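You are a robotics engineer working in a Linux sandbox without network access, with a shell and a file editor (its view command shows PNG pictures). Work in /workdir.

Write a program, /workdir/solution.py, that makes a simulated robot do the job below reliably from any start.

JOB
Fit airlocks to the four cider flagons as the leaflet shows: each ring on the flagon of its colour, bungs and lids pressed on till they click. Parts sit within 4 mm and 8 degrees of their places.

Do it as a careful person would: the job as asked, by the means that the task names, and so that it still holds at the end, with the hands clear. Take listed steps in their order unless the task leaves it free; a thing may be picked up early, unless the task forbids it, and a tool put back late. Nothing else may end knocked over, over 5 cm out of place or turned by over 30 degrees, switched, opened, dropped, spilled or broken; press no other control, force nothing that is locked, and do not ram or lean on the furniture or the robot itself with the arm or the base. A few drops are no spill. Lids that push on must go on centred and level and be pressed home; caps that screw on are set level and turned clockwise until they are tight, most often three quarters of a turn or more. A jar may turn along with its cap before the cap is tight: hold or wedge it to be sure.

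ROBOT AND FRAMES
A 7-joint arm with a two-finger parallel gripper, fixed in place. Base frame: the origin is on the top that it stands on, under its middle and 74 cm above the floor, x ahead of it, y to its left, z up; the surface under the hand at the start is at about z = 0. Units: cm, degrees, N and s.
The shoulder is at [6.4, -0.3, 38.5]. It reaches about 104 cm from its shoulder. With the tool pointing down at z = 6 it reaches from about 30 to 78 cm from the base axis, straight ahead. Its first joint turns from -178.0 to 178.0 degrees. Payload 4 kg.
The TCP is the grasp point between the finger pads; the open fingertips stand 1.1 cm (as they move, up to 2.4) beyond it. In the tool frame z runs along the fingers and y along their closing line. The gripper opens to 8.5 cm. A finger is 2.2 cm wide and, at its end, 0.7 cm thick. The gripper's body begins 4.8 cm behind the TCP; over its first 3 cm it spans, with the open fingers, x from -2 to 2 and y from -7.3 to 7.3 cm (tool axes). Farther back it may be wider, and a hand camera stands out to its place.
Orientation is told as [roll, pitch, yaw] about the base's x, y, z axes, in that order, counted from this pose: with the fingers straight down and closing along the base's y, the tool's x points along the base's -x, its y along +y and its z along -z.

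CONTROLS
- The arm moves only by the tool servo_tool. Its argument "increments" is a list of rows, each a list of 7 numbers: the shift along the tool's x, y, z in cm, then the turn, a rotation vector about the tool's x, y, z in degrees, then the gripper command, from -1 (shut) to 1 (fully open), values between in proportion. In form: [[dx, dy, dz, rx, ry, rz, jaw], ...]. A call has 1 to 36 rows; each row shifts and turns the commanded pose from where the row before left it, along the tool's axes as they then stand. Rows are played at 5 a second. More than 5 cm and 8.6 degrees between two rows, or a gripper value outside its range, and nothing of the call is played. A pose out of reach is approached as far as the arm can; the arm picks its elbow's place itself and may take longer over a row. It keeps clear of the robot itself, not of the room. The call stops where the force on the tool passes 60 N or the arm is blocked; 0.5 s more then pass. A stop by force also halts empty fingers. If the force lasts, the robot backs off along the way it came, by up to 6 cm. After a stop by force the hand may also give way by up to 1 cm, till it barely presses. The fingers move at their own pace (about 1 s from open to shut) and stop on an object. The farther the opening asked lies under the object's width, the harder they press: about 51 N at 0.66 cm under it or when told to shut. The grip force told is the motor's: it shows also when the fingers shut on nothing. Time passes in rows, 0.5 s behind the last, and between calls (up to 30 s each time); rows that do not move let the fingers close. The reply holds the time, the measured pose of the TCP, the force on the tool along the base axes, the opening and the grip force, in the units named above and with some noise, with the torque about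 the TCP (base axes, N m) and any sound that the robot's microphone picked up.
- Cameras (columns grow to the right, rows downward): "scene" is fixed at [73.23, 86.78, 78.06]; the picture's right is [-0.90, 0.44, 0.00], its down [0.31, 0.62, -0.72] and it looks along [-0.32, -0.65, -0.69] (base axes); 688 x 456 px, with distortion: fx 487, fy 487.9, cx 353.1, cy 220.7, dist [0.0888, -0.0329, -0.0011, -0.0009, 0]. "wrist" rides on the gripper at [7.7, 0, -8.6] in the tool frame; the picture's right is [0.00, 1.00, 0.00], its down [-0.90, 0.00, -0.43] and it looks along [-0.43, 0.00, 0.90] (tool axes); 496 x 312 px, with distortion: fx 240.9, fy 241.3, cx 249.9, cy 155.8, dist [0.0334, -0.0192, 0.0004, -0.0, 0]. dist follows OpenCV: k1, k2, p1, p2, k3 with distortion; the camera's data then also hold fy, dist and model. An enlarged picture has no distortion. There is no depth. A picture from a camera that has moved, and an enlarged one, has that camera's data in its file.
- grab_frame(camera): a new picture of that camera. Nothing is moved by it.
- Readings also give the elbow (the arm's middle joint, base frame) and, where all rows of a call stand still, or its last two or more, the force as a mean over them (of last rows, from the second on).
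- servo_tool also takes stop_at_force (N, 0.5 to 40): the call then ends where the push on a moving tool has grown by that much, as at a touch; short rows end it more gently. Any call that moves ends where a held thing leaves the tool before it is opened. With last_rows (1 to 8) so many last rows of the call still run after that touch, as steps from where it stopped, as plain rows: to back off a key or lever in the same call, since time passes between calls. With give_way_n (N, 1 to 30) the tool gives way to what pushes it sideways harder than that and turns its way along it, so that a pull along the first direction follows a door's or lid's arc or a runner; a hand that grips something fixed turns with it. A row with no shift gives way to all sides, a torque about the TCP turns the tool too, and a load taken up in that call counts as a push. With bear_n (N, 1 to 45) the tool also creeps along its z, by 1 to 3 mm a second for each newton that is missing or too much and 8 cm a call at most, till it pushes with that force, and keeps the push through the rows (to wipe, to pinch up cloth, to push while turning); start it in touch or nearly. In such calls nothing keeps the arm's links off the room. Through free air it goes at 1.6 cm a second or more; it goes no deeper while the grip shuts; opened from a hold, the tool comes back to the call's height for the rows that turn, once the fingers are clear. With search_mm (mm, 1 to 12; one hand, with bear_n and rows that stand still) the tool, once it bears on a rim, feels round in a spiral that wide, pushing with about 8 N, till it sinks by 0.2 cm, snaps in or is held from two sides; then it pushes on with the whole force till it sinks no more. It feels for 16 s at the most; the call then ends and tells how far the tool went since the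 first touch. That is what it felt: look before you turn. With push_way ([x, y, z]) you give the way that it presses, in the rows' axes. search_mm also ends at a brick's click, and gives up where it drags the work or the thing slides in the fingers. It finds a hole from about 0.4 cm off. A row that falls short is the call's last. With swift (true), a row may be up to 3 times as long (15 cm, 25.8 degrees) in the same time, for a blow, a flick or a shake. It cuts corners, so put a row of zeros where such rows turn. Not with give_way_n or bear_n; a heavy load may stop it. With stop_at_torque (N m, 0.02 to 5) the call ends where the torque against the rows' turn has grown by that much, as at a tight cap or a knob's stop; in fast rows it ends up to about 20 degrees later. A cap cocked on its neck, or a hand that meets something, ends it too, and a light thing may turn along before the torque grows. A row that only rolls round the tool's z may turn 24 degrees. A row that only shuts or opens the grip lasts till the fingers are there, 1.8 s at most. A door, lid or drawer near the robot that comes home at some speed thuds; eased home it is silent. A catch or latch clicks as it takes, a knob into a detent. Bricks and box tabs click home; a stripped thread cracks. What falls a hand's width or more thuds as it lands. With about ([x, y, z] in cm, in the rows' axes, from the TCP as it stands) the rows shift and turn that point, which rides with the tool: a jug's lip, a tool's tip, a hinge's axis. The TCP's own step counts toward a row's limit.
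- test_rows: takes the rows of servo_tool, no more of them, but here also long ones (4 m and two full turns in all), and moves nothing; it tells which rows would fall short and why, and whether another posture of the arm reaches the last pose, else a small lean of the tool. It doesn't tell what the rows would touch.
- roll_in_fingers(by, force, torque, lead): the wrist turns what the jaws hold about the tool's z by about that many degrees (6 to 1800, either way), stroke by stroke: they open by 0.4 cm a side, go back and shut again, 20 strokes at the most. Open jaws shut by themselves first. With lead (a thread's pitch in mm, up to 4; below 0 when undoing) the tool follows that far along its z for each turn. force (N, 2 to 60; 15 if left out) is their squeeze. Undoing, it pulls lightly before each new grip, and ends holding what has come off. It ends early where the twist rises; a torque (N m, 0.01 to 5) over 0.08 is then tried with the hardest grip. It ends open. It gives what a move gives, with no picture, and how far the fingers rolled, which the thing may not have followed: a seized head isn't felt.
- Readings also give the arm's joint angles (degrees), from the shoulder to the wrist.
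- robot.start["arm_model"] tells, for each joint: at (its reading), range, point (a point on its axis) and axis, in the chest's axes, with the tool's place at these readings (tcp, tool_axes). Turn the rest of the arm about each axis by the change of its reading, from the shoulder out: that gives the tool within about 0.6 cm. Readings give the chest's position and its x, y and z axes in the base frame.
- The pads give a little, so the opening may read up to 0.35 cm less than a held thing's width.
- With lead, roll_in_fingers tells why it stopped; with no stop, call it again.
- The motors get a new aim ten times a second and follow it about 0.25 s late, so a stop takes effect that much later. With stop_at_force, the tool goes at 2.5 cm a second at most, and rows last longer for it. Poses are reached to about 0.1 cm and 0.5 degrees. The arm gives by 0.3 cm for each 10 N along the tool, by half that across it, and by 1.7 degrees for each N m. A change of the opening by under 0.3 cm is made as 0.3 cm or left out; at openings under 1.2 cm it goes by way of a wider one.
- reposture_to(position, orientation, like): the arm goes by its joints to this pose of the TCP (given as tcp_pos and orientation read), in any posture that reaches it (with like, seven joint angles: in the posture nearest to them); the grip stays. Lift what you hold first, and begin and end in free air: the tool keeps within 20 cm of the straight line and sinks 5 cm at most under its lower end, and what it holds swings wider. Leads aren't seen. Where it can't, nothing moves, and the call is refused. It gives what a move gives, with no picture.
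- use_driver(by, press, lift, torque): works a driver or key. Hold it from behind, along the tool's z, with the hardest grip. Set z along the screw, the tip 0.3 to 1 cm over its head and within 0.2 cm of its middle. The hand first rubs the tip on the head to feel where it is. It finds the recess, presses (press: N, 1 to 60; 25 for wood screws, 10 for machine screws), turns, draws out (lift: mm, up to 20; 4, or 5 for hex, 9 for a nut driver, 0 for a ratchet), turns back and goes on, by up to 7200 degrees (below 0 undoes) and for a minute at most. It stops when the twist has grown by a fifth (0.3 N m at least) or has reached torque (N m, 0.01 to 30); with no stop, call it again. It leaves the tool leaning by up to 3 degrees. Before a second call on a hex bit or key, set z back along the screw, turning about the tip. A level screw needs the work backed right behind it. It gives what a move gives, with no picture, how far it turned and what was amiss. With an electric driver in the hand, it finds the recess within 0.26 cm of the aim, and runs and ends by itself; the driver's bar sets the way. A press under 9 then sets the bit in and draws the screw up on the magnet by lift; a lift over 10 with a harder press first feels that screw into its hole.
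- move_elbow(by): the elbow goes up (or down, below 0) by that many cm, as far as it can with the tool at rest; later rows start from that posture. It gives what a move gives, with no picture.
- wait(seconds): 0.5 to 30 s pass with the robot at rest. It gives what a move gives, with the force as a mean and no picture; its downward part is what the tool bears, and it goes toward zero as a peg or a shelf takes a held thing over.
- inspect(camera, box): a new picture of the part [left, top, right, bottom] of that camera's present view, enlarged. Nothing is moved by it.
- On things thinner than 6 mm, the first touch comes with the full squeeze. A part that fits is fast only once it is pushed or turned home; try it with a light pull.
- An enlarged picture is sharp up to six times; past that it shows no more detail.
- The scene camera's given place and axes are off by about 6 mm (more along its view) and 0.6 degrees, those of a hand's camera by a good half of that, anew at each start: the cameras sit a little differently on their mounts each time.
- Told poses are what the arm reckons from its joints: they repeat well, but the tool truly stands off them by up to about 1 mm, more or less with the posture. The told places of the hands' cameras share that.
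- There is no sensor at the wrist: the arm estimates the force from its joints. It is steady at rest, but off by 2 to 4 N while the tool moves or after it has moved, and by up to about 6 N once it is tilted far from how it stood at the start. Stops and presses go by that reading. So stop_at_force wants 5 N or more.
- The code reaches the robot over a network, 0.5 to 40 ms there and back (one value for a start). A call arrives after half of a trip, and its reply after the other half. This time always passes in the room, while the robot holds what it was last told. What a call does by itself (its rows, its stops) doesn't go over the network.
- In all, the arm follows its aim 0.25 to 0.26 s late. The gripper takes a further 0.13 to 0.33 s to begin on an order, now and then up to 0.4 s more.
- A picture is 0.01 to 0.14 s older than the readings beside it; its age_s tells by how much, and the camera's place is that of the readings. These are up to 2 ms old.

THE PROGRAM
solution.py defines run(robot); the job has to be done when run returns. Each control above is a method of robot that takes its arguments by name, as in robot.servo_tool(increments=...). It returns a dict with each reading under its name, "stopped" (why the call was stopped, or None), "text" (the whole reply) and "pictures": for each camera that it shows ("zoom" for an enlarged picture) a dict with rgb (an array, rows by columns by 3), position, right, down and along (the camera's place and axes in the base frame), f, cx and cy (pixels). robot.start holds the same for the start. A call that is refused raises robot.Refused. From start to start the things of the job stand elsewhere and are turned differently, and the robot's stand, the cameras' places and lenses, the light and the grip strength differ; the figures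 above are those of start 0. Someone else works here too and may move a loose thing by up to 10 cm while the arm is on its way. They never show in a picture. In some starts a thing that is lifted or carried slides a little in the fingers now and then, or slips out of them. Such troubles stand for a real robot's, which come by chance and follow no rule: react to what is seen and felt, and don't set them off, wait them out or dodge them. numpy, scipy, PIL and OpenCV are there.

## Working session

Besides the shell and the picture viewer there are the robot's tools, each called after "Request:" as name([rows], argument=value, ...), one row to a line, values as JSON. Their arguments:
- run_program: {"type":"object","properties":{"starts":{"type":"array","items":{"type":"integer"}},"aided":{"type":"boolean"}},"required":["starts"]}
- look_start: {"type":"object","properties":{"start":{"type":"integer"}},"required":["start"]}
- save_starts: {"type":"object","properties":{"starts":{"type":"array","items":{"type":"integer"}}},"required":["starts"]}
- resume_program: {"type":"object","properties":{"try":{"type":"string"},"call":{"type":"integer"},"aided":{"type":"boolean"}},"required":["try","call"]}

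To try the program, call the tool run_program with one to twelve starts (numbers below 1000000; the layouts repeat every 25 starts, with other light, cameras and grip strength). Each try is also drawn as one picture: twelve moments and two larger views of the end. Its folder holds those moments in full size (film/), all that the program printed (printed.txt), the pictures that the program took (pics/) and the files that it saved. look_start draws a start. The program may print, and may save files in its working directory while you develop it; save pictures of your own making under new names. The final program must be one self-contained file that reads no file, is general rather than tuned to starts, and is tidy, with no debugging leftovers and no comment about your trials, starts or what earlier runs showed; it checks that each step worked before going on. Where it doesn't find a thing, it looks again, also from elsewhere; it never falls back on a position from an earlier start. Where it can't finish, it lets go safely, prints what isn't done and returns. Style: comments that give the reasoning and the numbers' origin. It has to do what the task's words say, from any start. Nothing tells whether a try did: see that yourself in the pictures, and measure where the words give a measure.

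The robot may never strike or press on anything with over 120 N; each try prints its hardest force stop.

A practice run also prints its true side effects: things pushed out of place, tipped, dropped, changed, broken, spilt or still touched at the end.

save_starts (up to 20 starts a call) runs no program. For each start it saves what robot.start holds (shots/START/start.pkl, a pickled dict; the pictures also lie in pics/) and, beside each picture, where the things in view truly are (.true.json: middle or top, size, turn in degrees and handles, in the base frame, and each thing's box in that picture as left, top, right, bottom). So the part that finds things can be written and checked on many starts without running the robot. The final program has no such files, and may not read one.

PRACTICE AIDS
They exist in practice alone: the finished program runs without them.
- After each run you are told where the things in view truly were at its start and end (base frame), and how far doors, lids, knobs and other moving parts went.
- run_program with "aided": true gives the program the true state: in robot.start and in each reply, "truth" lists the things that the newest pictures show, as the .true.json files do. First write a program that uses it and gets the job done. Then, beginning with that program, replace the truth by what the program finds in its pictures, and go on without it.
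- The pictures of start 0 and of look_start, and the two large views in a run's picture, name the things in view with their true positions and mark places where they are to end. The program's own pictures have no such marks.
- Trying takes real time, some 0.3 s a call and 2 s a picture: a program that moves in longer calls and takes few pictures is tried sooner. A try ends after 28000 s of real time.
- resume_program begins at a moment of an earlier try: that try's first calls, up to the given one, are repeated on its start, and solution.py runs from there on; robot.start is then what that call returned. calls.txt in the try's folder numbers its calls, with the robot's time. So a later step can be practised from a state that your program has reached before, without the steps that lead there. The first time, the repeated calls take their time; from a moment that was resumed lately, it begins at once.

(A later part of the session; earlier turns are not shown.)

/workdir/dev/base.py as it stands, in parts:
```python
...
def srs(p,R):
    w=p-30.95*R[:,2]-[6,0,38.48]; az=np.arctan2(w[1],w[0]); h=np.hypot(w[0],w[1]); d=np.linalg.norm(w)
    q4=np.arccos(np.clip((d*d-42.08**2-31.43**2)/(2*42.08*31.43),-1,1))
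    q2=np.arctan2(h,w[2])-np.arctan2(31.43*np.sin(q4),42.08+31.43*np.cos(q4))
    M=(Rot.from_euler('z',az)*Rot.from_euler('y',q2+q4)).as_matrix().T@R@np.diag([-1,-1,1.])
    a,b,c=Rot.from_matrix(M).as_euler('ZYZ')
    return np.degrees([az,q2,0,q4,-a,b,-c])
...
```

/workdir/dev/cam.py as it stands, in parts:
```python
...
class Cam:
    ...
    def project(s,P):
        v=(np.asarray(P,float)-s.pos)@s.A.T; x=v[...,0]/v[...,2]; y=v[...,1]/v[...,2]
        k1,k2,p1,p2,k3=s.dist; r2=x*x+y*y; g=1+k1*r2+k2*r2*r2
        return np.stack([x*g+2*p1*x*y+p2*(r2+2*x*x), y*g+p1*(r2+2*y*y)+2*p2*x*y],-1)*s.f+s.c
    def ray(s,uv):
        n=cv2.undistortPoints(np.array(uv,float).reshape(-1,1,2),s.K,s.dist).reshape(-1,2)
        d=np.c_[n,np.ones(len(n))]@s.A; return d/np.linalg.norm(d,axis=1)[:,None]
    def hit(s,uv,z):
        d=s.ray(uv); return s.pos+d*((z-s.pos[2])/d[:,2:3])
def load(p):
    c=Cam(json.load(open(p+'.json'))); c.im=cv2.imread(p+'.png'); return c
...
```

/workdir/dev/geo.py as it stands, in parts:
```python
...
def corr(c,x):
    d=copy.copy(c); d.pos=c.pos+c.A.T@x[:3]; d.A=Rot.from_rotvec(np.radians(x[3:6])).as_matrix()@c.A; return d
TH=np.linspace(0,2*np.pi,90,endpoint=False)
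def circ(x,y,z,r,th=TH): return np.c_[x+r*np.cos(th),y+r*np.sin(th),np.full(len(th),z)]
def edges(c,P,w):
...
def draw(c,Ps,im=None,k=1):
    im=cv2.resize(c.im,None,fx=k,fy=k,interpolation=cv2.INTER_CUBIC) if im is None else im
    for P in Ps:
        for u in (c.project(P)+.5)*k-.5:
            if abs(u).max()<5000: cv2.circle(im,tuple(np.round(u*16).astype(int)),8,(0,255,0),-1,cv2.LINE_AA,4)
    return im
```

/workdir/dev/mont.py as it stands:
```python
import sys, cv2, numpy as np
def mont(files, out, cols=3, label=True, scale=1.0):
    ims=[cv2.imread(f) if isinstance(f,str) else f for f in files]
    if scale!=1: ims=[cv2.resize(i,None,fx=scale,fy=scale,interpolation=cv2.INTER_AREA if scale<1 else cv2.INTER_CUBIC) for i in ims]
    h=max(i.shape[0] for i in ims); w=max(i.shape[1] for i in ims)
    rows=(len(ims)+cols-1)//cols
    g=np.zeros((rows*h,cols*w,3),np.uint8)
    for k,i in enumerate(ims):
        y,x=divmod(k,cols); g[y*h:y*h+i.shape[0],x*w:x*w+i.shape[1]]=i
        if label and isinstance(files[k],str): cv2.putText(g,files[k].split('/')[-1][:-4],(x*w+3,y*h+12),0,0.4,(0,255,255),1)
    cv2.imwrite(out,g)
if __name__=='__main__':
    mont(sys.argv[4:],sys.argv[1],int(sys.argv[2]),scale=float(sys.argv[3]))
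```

View /tmp/a.png

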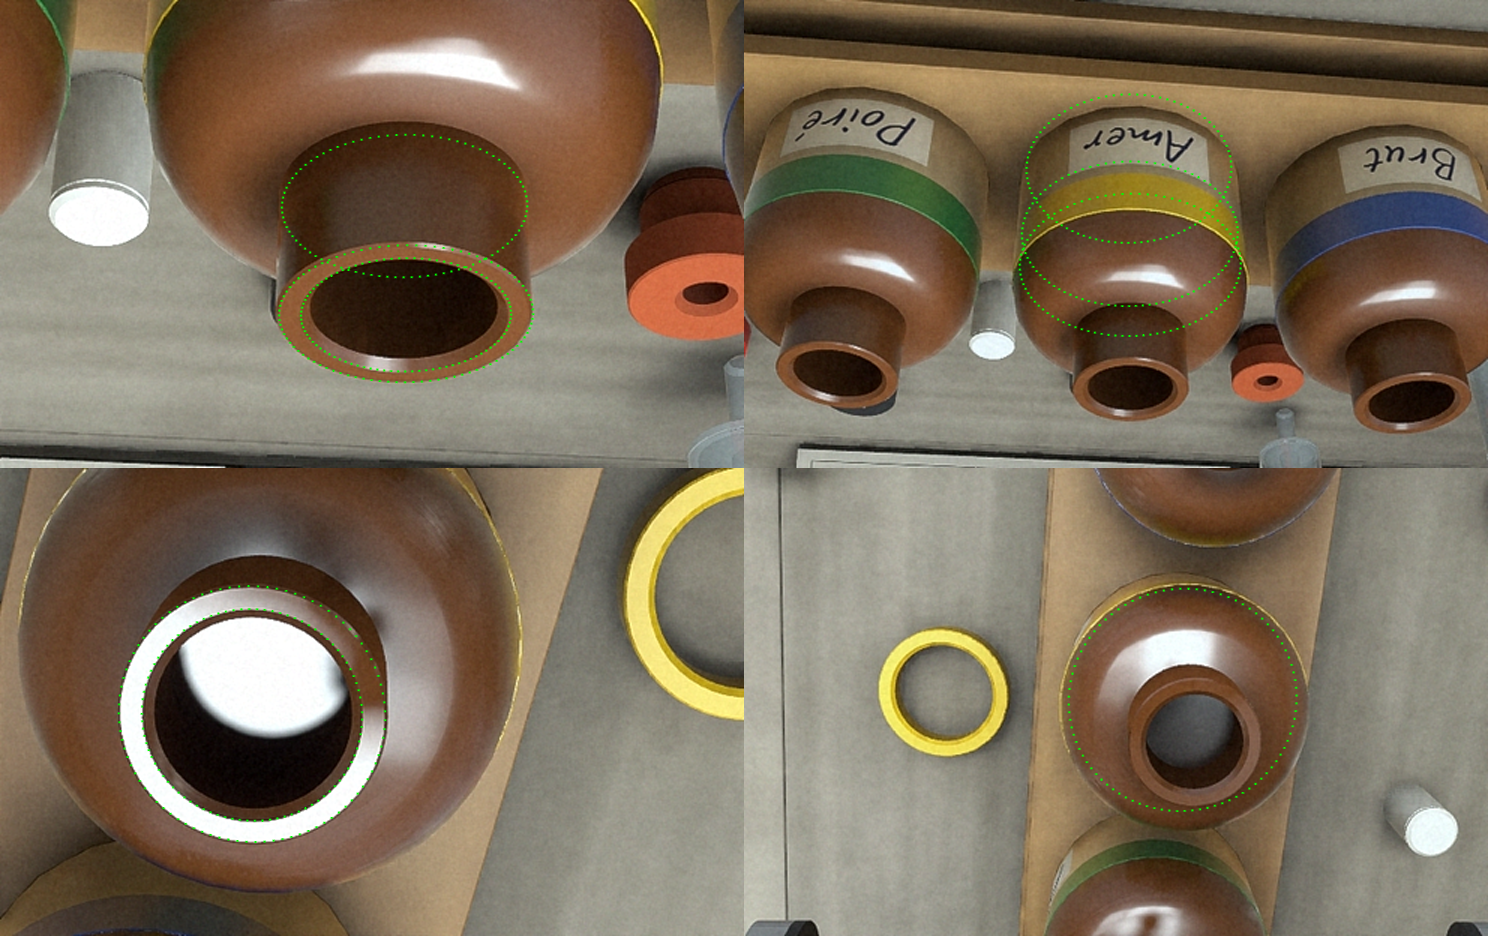

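```bash
cd /workdir
cat > /tmp/t.py <<'EOF'
import sys; sys.path.insert(0,'dev')
from geo import *
from mont import mont
A='runs/002_start0/pics/'; B='runs/004_start0/pics/'
z5=load(A+'005_zoom'); z1=load(A+'001_zoom'); z7=load(A+'007_zoom'); s0=load(A+'000_scene')
obs=[(z5,(368,113),(41.14,8.68,12.63)),(z5,(475,223),(33.3,14,1.2)),(z5,(525,76),(18,-3.9,1.2)),(z5,(311,60),(37.1,-16.7,1.2)),(z5,(241,92),(45.8,-14.4,1.3)),(z5,(358,15),(29.1,-22.4,1.3)),(z5,(661,243),(20.9,25.5,3.3)),(z5,(517,367),(39.2,32.6,3.3)),(z5,(197,226),(56.8,4.9,2.9)),(z5,(87,406),(70.93,21.02,3.05)),(z5,(163,428),(66.17,25.84,3.05)),(z7,(529,120),(54.7,46.3,2.9)),(z7,(537,188),(57.1,52.1,7.8))]
s=least_squares(lambda x:np.concatenate([corr(c,x).project(np.array(P))-u for c,u,P in obs]+[x*.5]),np.zeros(6)); x=s.x; print(x,s.fun)
np.save('/tmp/cs0.npy',x)
c=corr(z5,x); print('necks',c.hit([(405,55),(368,113),(326,181),(279,259)],12.63))
print('tray bottom',c.hit([(203,397),(332,434),(478,141)],0),'top z2.6',c.hit([(202,372),(326,407),(476,110)],2.6),'top z3',c.hit([(202,372),(326,407),(476,110)],3.2))
c=corr(z1,x); b=c.hit([(365,445),(548,222),(212,405)],0); print('leaflet',b,np.linalg.norm(b[0]-b[1]))
u=(b[1]-b[0])/np.linalg.norm(b[1]-b[0])
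for uv,p in (((145,207),b[0]),((403,13),b[1])):
    d=c.ray(uv)[0]; q=c.pos+d*((p-c.pos)@u)/(d@u); print(q,np.linalg.norm(q-p),np.degrees(np.arcsin(q[2]/np.linalg.norm(q-p))))
c=corr(load(B+'002_zoom'),x); 
for z in (9,10): print('plate',z,c.hit([(84,84),(383,364),(668,266)],z))
print('plate under',c.hit([(82,124),(381,408),(655,311)],6), 'mast',c.hit([(576,241)],10.5),c.hit([(502,238),(650,240)],10.5))
# hand
DOWN=np.diag([-1.,1,-1])
def box(lo,hi):
    out=[];t=np.linspace(0,1,14)[:,None]
    import itertools
    cs=[np.array(v) for v in itertools.product(*zip(lo,hi))]
    for a,b in itertools.combinations(cs,2):
        if (a!=b).sum()==1: out.append(a+(b-a)*t)
    return np.vstack(out)
M=[box((5.8,-1.6,-12),(10.6,1.6,-7.6)),box((3.5,-4.6,-17),(8.5,4.6,-14)),box((-6.5,-1.5,-12),(-3.5,1.5,-7.5)),box((-2,-7.3,-8),(2,7.3,-4.8)),box((-1.1,4.25,-2.7),(1.1,5.5,1.1)),box((-1.1,-5.5,-2.7),(1.1,-4.25,1.1)),circ(0,0,-14.2,4),circ(0,0,-10,3.8)]
ims=[]
for n,p,yaw in ((1,(29.71,35.11,35.74),0),(37,(49.95,41.94,25),90),(40,(50,42,25),180),(43,(50,42,25),270)):
    R=Rot.from_euler('z',yaw,degrees=True).as_matrix()@DOWN
    c=corr(load(B+'%03d_zoom'%n),x); k=1 if n==1 else 2
    im=draw(c,[m@R.T+p for m in M],k=k)
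    ims.append(im if n==1 else im[260:780,480:1000])
mont(ims,'/tmp/a.png',2)
EOF
python3 /tmp/t.py
```

```text
[-0.141  0.704  0.247  0.027  0.873 -0.019] [ 0.485  1.726 -0.105 -0.028  0.075  0.028 -0.812 -0.243 -0.476  0.2   -0.736 -0.889  1.404 -0.464  1.495  1.134 -1.258 -0.163 -0.14  -0.696  1.663
  0.274 -0.007  0.927 -1.226 -1.44  -0.07   0.352  0.123  0.014  0.436 -0.009]
necks [[34.523  2.024 12.63 ]
 [41.078  8.439 12.63 ]
 [47.799 15.163 12.63 ]
 [54.488 21.975 12.63 ]]
tray bottom [[62.113 21.62   0.   ]
 [54.167 29.688  0.   ]
 [26.751  2.214  0.   ]] top z2.6 [[61.744 21.325  2.6  ]
 [54.216 28.985  2.6  ]
 [26.208  0.613  2.6  ]] top z3 [[61.838 21.851  3.2  ]
 [54.37  29.451  3.2  ]
 [26.588  1.306  3.2  ]]
leaflet [[ 77.231   6.039   0.   ]
 [ 47.517 -23.687   0.   ]
 [ 90.979  -7.237   0.   ]] 42.029953341159946
[87.964 -4.69  26.118] 30.20724067301894 59.84182307957628
[ 58.168 -34.334  26.251] 30.26414917166703 60.157946782953665
plate 9 [[ 10.864 -14.872   9.   ]
 [ 11.095  20.526   9.   ]
 [-10.42   20.308   9.   ]]
plate 10 [[ 11.78  -13.383  10.   ]
 [ 12.008  21.498  10.   ]
 [ -9.193  21.283  10.   ]]
plate under [[ 11.005 -14.562   6.   ]
 [ 10.971  20.996   6.   ]
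 [-10.024  20.753   6.   ]] mast [[-5.388 17.239 10.5  ]] [[-1.551 14.966 10.5  ]
 [-9.499 19.167 10.5  ]]
```

View /tmp/a.png

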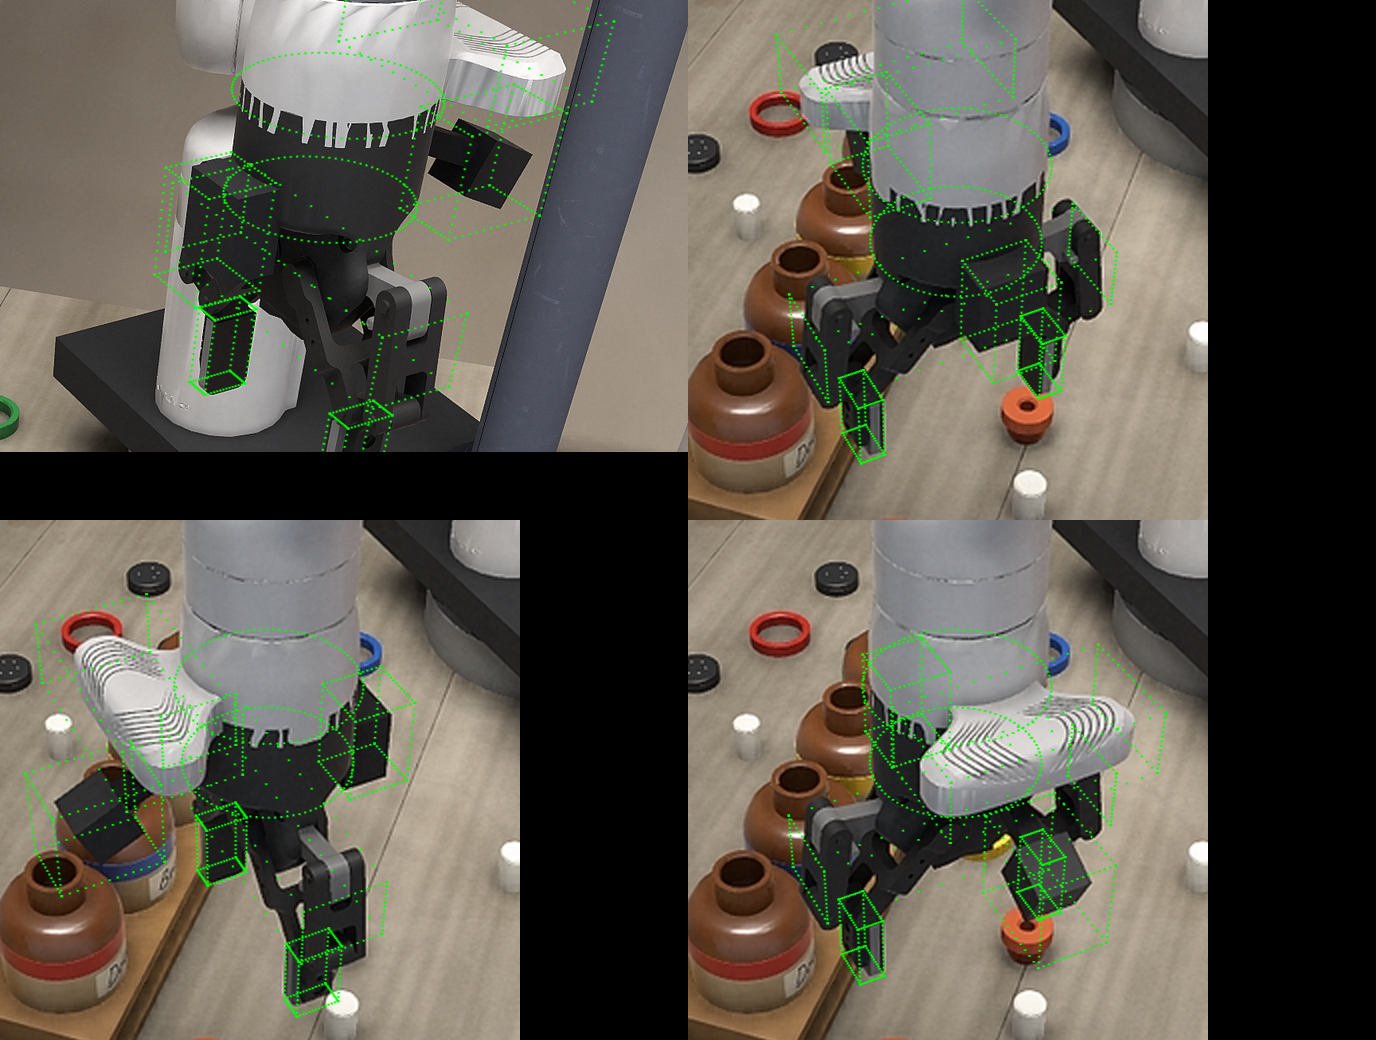

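```bash
cd /workdir
cat > /tmp/t.py <<'EOF'
import sys; sys.path.insert(0,'dev')
from geo import *
from mont import mont
x=np.array([-.26,-.455,0.0,.06,-.12,-.15])
P='runs/003_start0/pics/'
C={n:corr(load(P+'%03d_zoom'%n),x) for n in (9,11,13,14,17,18,20)}
def fit(ns,c,r,z,w=(6,3,1.5),freez=False,arc=None):
    p=np.array([c[0],c[1],z,r],float)
    for ww in w:
        E=[]
        for n in ns:
            q,nn,ok=edges(C[n],circ(*p),ww); E.append((n,q[ok],nn[ok],TH[ok]))
        s=least_squares(lambda p:np.concatenate([((C[n].project(circ(*p,th))-q)*nn).sum(1) for n,q,nn,th in E]+[[0 if freez else (p[2]-z)*1000]]),p,loss='soft_l1',f_scale=.5); p=s.x
    print(ns,p,np.median(abs(s.fun))); return p
ri=fit([9],C[9].hit((251,177),1.2)[0],2.1,1.2); ro=fit([9],ri,2.55,1.2)
be=fit([11],C[11].hit((264,246),3.3)[0],.86,3.3)
bu=fit([13,17],C[17].hit((265,207),2.9)[0],1.7,2.9,freez=True); b2=fit([13,17],bu,.71,bu[2],freez=True); b3=fit([13,17],bu,.52,2.7,freez=True)
cu=fit([18],C[18].hit((305,240),7.8)[0],1.68,7.8,w=(3,2,1.5)); cu2=fit([18],cu,1.5,7.8,w=(2,1.5))
D=lambda n,p,L:draw(C[n],[circ(p[0],p[1],z,r)[::2] for z,r in L],k=1.5)
mont([D(9,ri,[(0,2.6),(1.15,2.6),(1.05,1.97),(.15,1.97)]),D(11,be,[(0,1.05),(3.3,.87),(3.1,1.05)]),D(13,bu,[(2.9,1.73),(1.7,1.75),(0,1.2),(.3,1.4)]),D(14,cu,[(7.8,1.7),(2.2,1.7),(0,.38),(5.5,.4)]),D(18,cu,[(7.8,1.7),(2.2,1.7),(5.5,.4)])],'/tmp/a.png',2)
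EOF
python3 /tmp/t.py
```

```text
[9] [33.087 13.928  1.2    2.077] 0.015760152121206492
[9] [33.151 13.919  1.2    2.741] 0.18115311992746755
[11] [39.25  32.564  3.3    0.94 ] 0.390235570728513
[13, 17] [54.449 46.288  3.132  1.759] 0.44069717968806066
[13, 17] [54.507 46.315  3.178  0.731] 0.1368707247122336
[13, 17] [54.42  46.286  2.796  0.526] 0.47327390049553564
[18] [57.065 52.283  7.8    1.734] 0.2607685428480889
[18] [57.014 52.29   7.8    1.481] 0.23758818753097802
```

View /tmp/a.png

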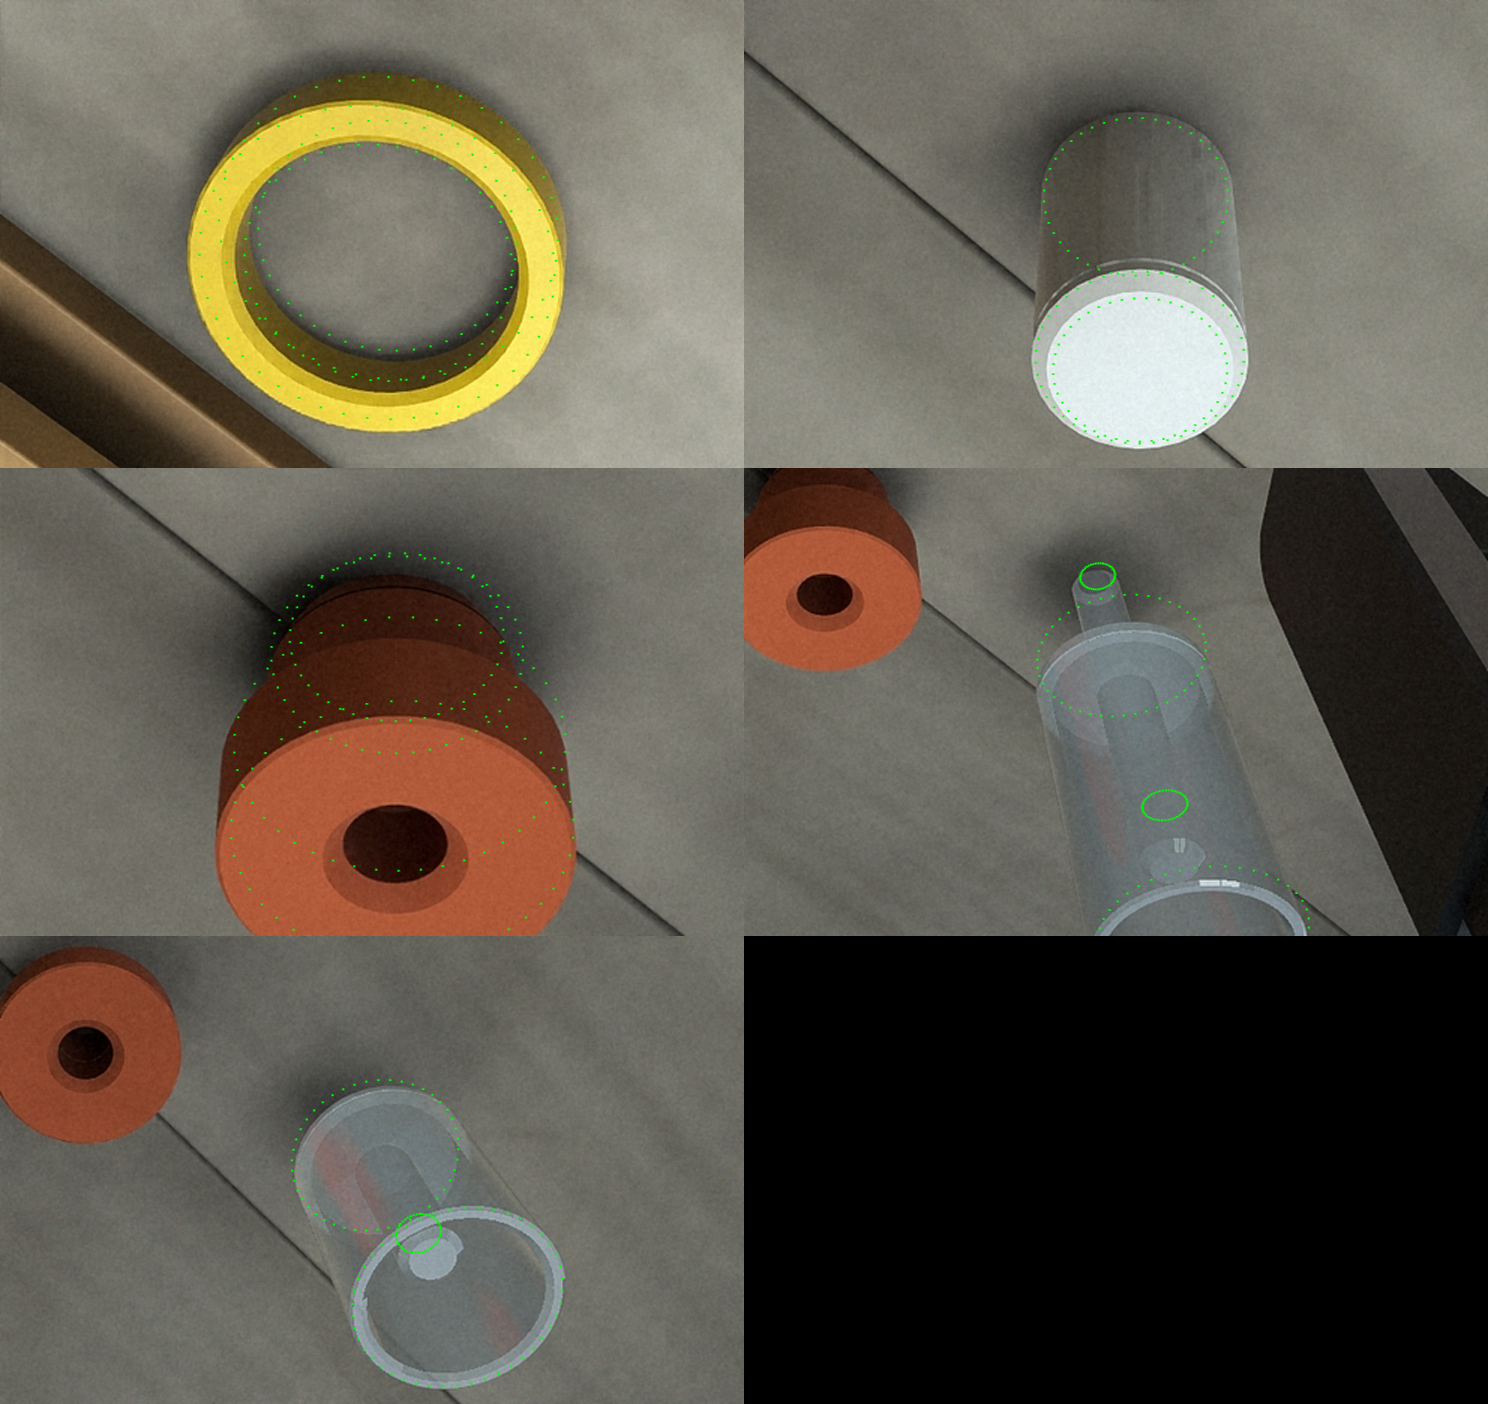

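```bash
cd /workdir; cat > /tmp/t.py <<'EOF'
import sys; sys.path.insert(0,'dev')
from geo import *
from mont import mont
import pickle
def bal(im):
    h,w=im.shape[:2]; px=im[h//4:,w//5:-w//5].reshape(-1,3).astype(np.float32)+4
    ch=np.log(px[:,[0,2]]/px[:,[1]]); H,ex,ey=np.histogram2d(ch[:,0],ch[:,1],bins=60,range=[[-.2,.4],[-.4,.2]])
    i,j=np.unravel_index(ndi.gaussian_filter(H,1.5).argmax(),H.shape); m=np.hypot(ch[:,0]-ex[i]-.005,ch[:,1]-ey[j]-.005)<.04
    return np.median(px[m],0)
out=[];tiles=[]
for s in range(13):
    d=pickle.load(open(f'shots/{s}/start.pkl','rb')); p=d['pictures']['scene']; c=Cam(p); im=p['rgb']
    t=bal(im); f=(cv2.GaussianBlur(im.astype(np.float32),(0,0),.7)+4)/t
    hsv=cv2.cvtColor(f,cv2.COLOR_RGB2HSV); H,S,V=hsv.transpose(2,0,1)
    def hue(h,w,s0,s1): return np.clip(2-abs((H-h+180)%360-180)/w*1.0,0,1)*np.clip((S-s0)/(s1-s0),0,1)
    M=dict(red=hue(354,8,.4,.55),blue=hue(222,20,.25,.45),yellow=hue(50,10,.4,.6),green=hue(140,30,.25,.45),glaze=hue(17,10,.25,.45))
    gx,gy=np.meshgrid(np.arange(5,100,.75),np.arange(-60,70,.75),indexing='ij'); G=np.stack([gx,gy],-1)
    to=c.pos[:2]-G; az=np.arctan2(to[...,1],to[...,0])
    def arc(m,z,r):
        acc=0
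        for a in np.radians([-60,-30,0,30,60]):
            uv=c.project(np.stack([gx+r*np.cos(az+a),gy+r*np.sin(az+a),np.full_like(gx,z)],-1)).astype(np.float32)
            acc=acc+cv2.remap(m.astype(np.float32),uv[...,0],uv[...,1],cv2.INTER_LINEAR)/5
        return acc
    gl=(arc(M['glaze'],9,3.8)+arc(M['glaze'],11.5,1.9))/2
    B=np.stack([arc(M[k],7,4.3) for k in ('red','blue','yellow','green')]); sc=(B*gl).astype(np.float32)
    best=(0,)
    for yaw in np.radians(np.arange(0,180,2)):
        T=np.array([[ndi.shift(sc[k],-(i-1.5)*9.5/.75*np.array([np.cos(yaw),np.sin(yaw)]),order=0) for k in range(4)] for i in range(4)])
        tot=T.max(0).sum(0); j=np.unravel_index(tot.argmax(),tot.shape)
        if tot[j]>best[0]: best=(tot[j],G[j],yaw,T[:,:,j[0],j[1]].argmax(1))
    _,o,yaw,col=best
    if col[0]==0: yaw+=np.pi
    print(s,t,round(best[0],2),o,np.degrees(yaw).round(),col)
    u=np.array([np.cos(yaw),np.sin(yaw)]); v=np.array([-u[1],u[0]])
    for x in json.load(open(f'shots/{s}/pics/000_scene.true.json'))['things']:
        q=np.array(x['centre'][:2])-o; out.append((s,x['name'],q@u,q@v))
    print('    robot in tray frame',(-o@u).round(1),(-o@v).round(1))
    a,b=np.meshgrid(np.arange(-60,60,.25),np.arange(45,-45,-.25)); W=np.concatenate([o+a[...,None]*u+b[...,None]*v,np.zeros_like(a)[...,None]],-1)
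    uv=c.project(W).astype(np.float32); tiles.append(cv2.remap(im[:,:,::-1].copy(),uv[...,0],uv[...,1],cv2.INTER_LINEAR))
    for x in range(-60,60,10):
        for y in range(-40,45,10): cv2.circle(tiles[-1],((x+60)*4,(45-y)*4),1,(0,255,0),-1)
for n in set(o[1] for o in out):
    q=np.array([o[2:] for o in out if o[1]==n]); print(n,q.min(0),q.max(0),'min|v|',abs(q[abs(q[:,0])<20,1]).min())
mont(tiles[:12],'/tmp/a.png',3)
EOF
python3 /tmp/t.py
```

```text
0 [137. 126. 111.] 1.05 [49.25 17.25] 42.0 [2 1 0 2]
    robot in tray frame -48.1 20.1
1 [144. 129. 108.] 0.91 [56.75 15.75] 46.0 [2 1 0 0]
    robot in tray frame -50.8 29.9
2 [129. 113.  97.] 1.39 [ 32.75 -24.  ] 0.0 [3 2 1 0]
    robot in tray frame -32.8 24.0
3 [169. 147. 120.] 1.08 [50.75  9.75] 42.0 [3 2 1 0]
    robot in tray frame -44.2 26.7
4 [189. 163. 144.] 1.03 [51.5  26.25] 42.0 [3 2 1 0]
    robot in tray frame -55.8 15.0
5 [135. 126. 112.] 0.84 [41.    2.25] 42.0 [3 2 1 0]
    robot in tray frame -32.0 25.8
6 [134. 126. 112.] 0.87 [44.75  6.  ] 42.0 [3 2 1 0]
    robot in tray frame -37.3 25.5
7 [154. 138. 114.] 0.72 [45.5   9.75] 222.0 [0 0 1 2]
    robot in tray frame 40.3 -23.2
8 [138. 129. 116.] 0.93 [59.75 17.25] 42.0 [2 1 0 0]
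    robot in tray frame -55.9 27.2
9 [154. 139. 119.] 1.07 [44.   18.75] 42.0 [3 2 1 0]
    robot in tray frame -45.2 15.5
10 [172. 158. 132.] 1.29 [51.5 19.5] 42.0 [3 2 1 0]
    robot in tray frame -51.3 20.0
11 [168. 140. 115.] 0.97 [41.  0.] 42.0 [3 2 1 0]
    robot in tray frame -30.5 27.4
12 [121. 111.  96.] 1.38 [29.75 -6.75] 222.0 [0 3 2 1]
    robot in tray frame 17.6 -24.9
float bell [-32.374 -23.303] [34.906 27.414] min|v| 6.899999999999999
airlock lid [-53.635 -21.902] [24.697 24.131] min|v| 10.198439192012236
neck ring [-49.731 -32.349] [14.897 27.928] min|v| 8.25741248862226
airlock cup [-47.372 -28.245] [43.65  29.152] min|v| 5.838085667617363
rubber bung [-30.051 -21.181] [44.35 30.2 ] min|v| 3.907561137523636
```

View /tmp/a.png

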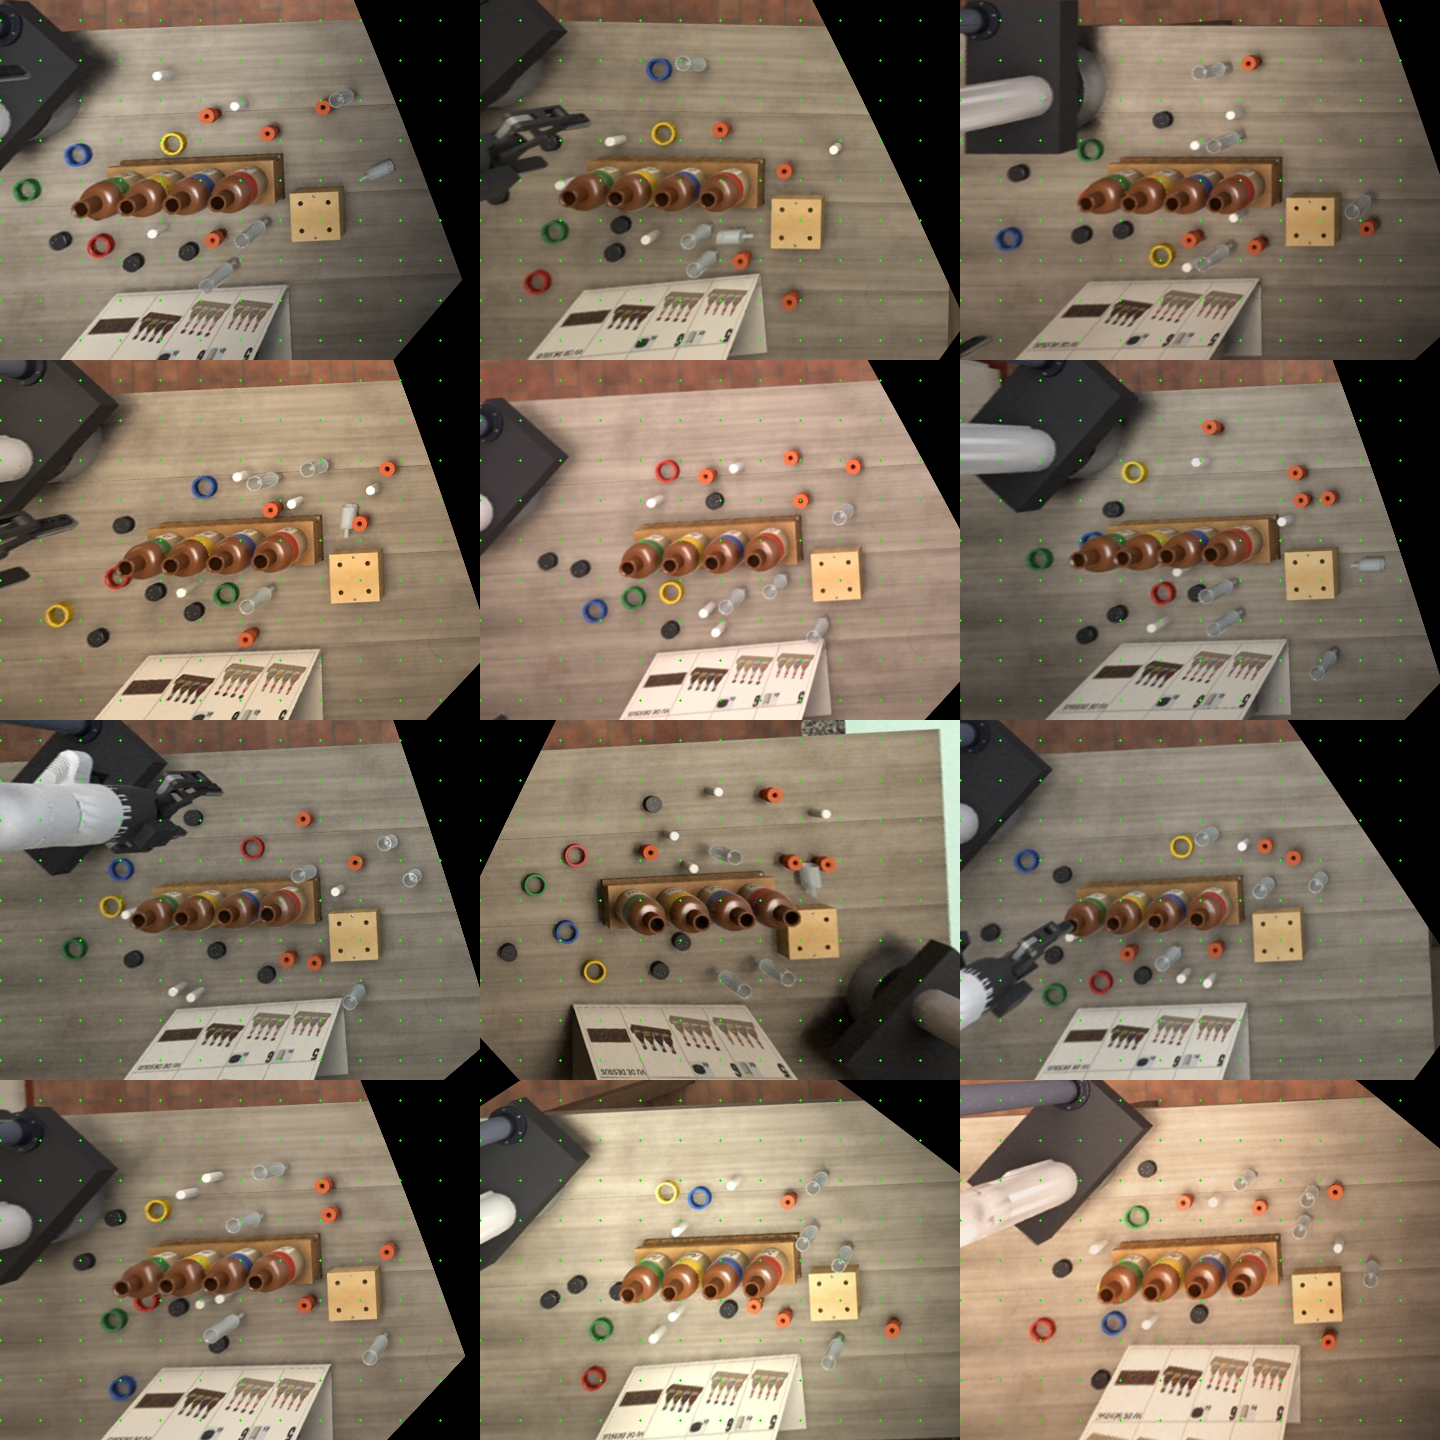

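```bash
cd /workdir
cat > /tmp/t2.py <<'EOF'
exec(open('/tmp/t.py').read().split('out=[]')[0])
TR={0:(44.45,11.95,45),2:(32.75,-24,0),3:(50.75,9.75,45),4:(51.5,26.25,45),5:(41,2.25,45),6:(44.75,6,45),9:(44,18.75,45),10:(51.5,19.5,45),11:(41,0,45)}
tiles=[]
for s,(x,y,yaw) in TR.items():
    d=pickle.load(open(f'shots/{s}/start.pkl','rb')); p=d['pictures']['scene']; c=Cam(p); im=p['rgb']
    t=bal(im); f=(cv2.GaussianBlur(im.astype(np.float32),(0,0),.7)+4)/t
    u,v=c.project(np.array([x,y,6.])).astype(int)
    crop=f[v-90:v+90,u-80:u+80]
    tiles.append(cv2.resize(np.clip(crop*128,0,255).astype(np.uint8)[:,:,::-1],None,fx=2,fy=2,interpolation=cv2.INTER_CUBIC))
    H,S,V=cv2.cvtColor(crop,cv2.COLOR_RGB2HSV).transpose(2,0,1)
    h=np.zeros((360,320,3),np.uint8)
    for hh,ss,cc in zip(H.ravel(),S.ravel(),crop.reshape(-1,3)):
        if ss>.12: h[int((hh+60)%360),int(ss*319)]=np.clip(cc[::-1]*200,0,255)
    for k in range(0,360,30): cv2.putText(h,str(k-60),(0,k+4),0,.35,(255,255,255)); h[k,30::8]=128
    h[:,::64]=90
    tiles.append(h)
mont(tiles[:12],'/tmp/a.png',4)
EOF
python3 /tmp/t2.py
```

```text
(no output)
```

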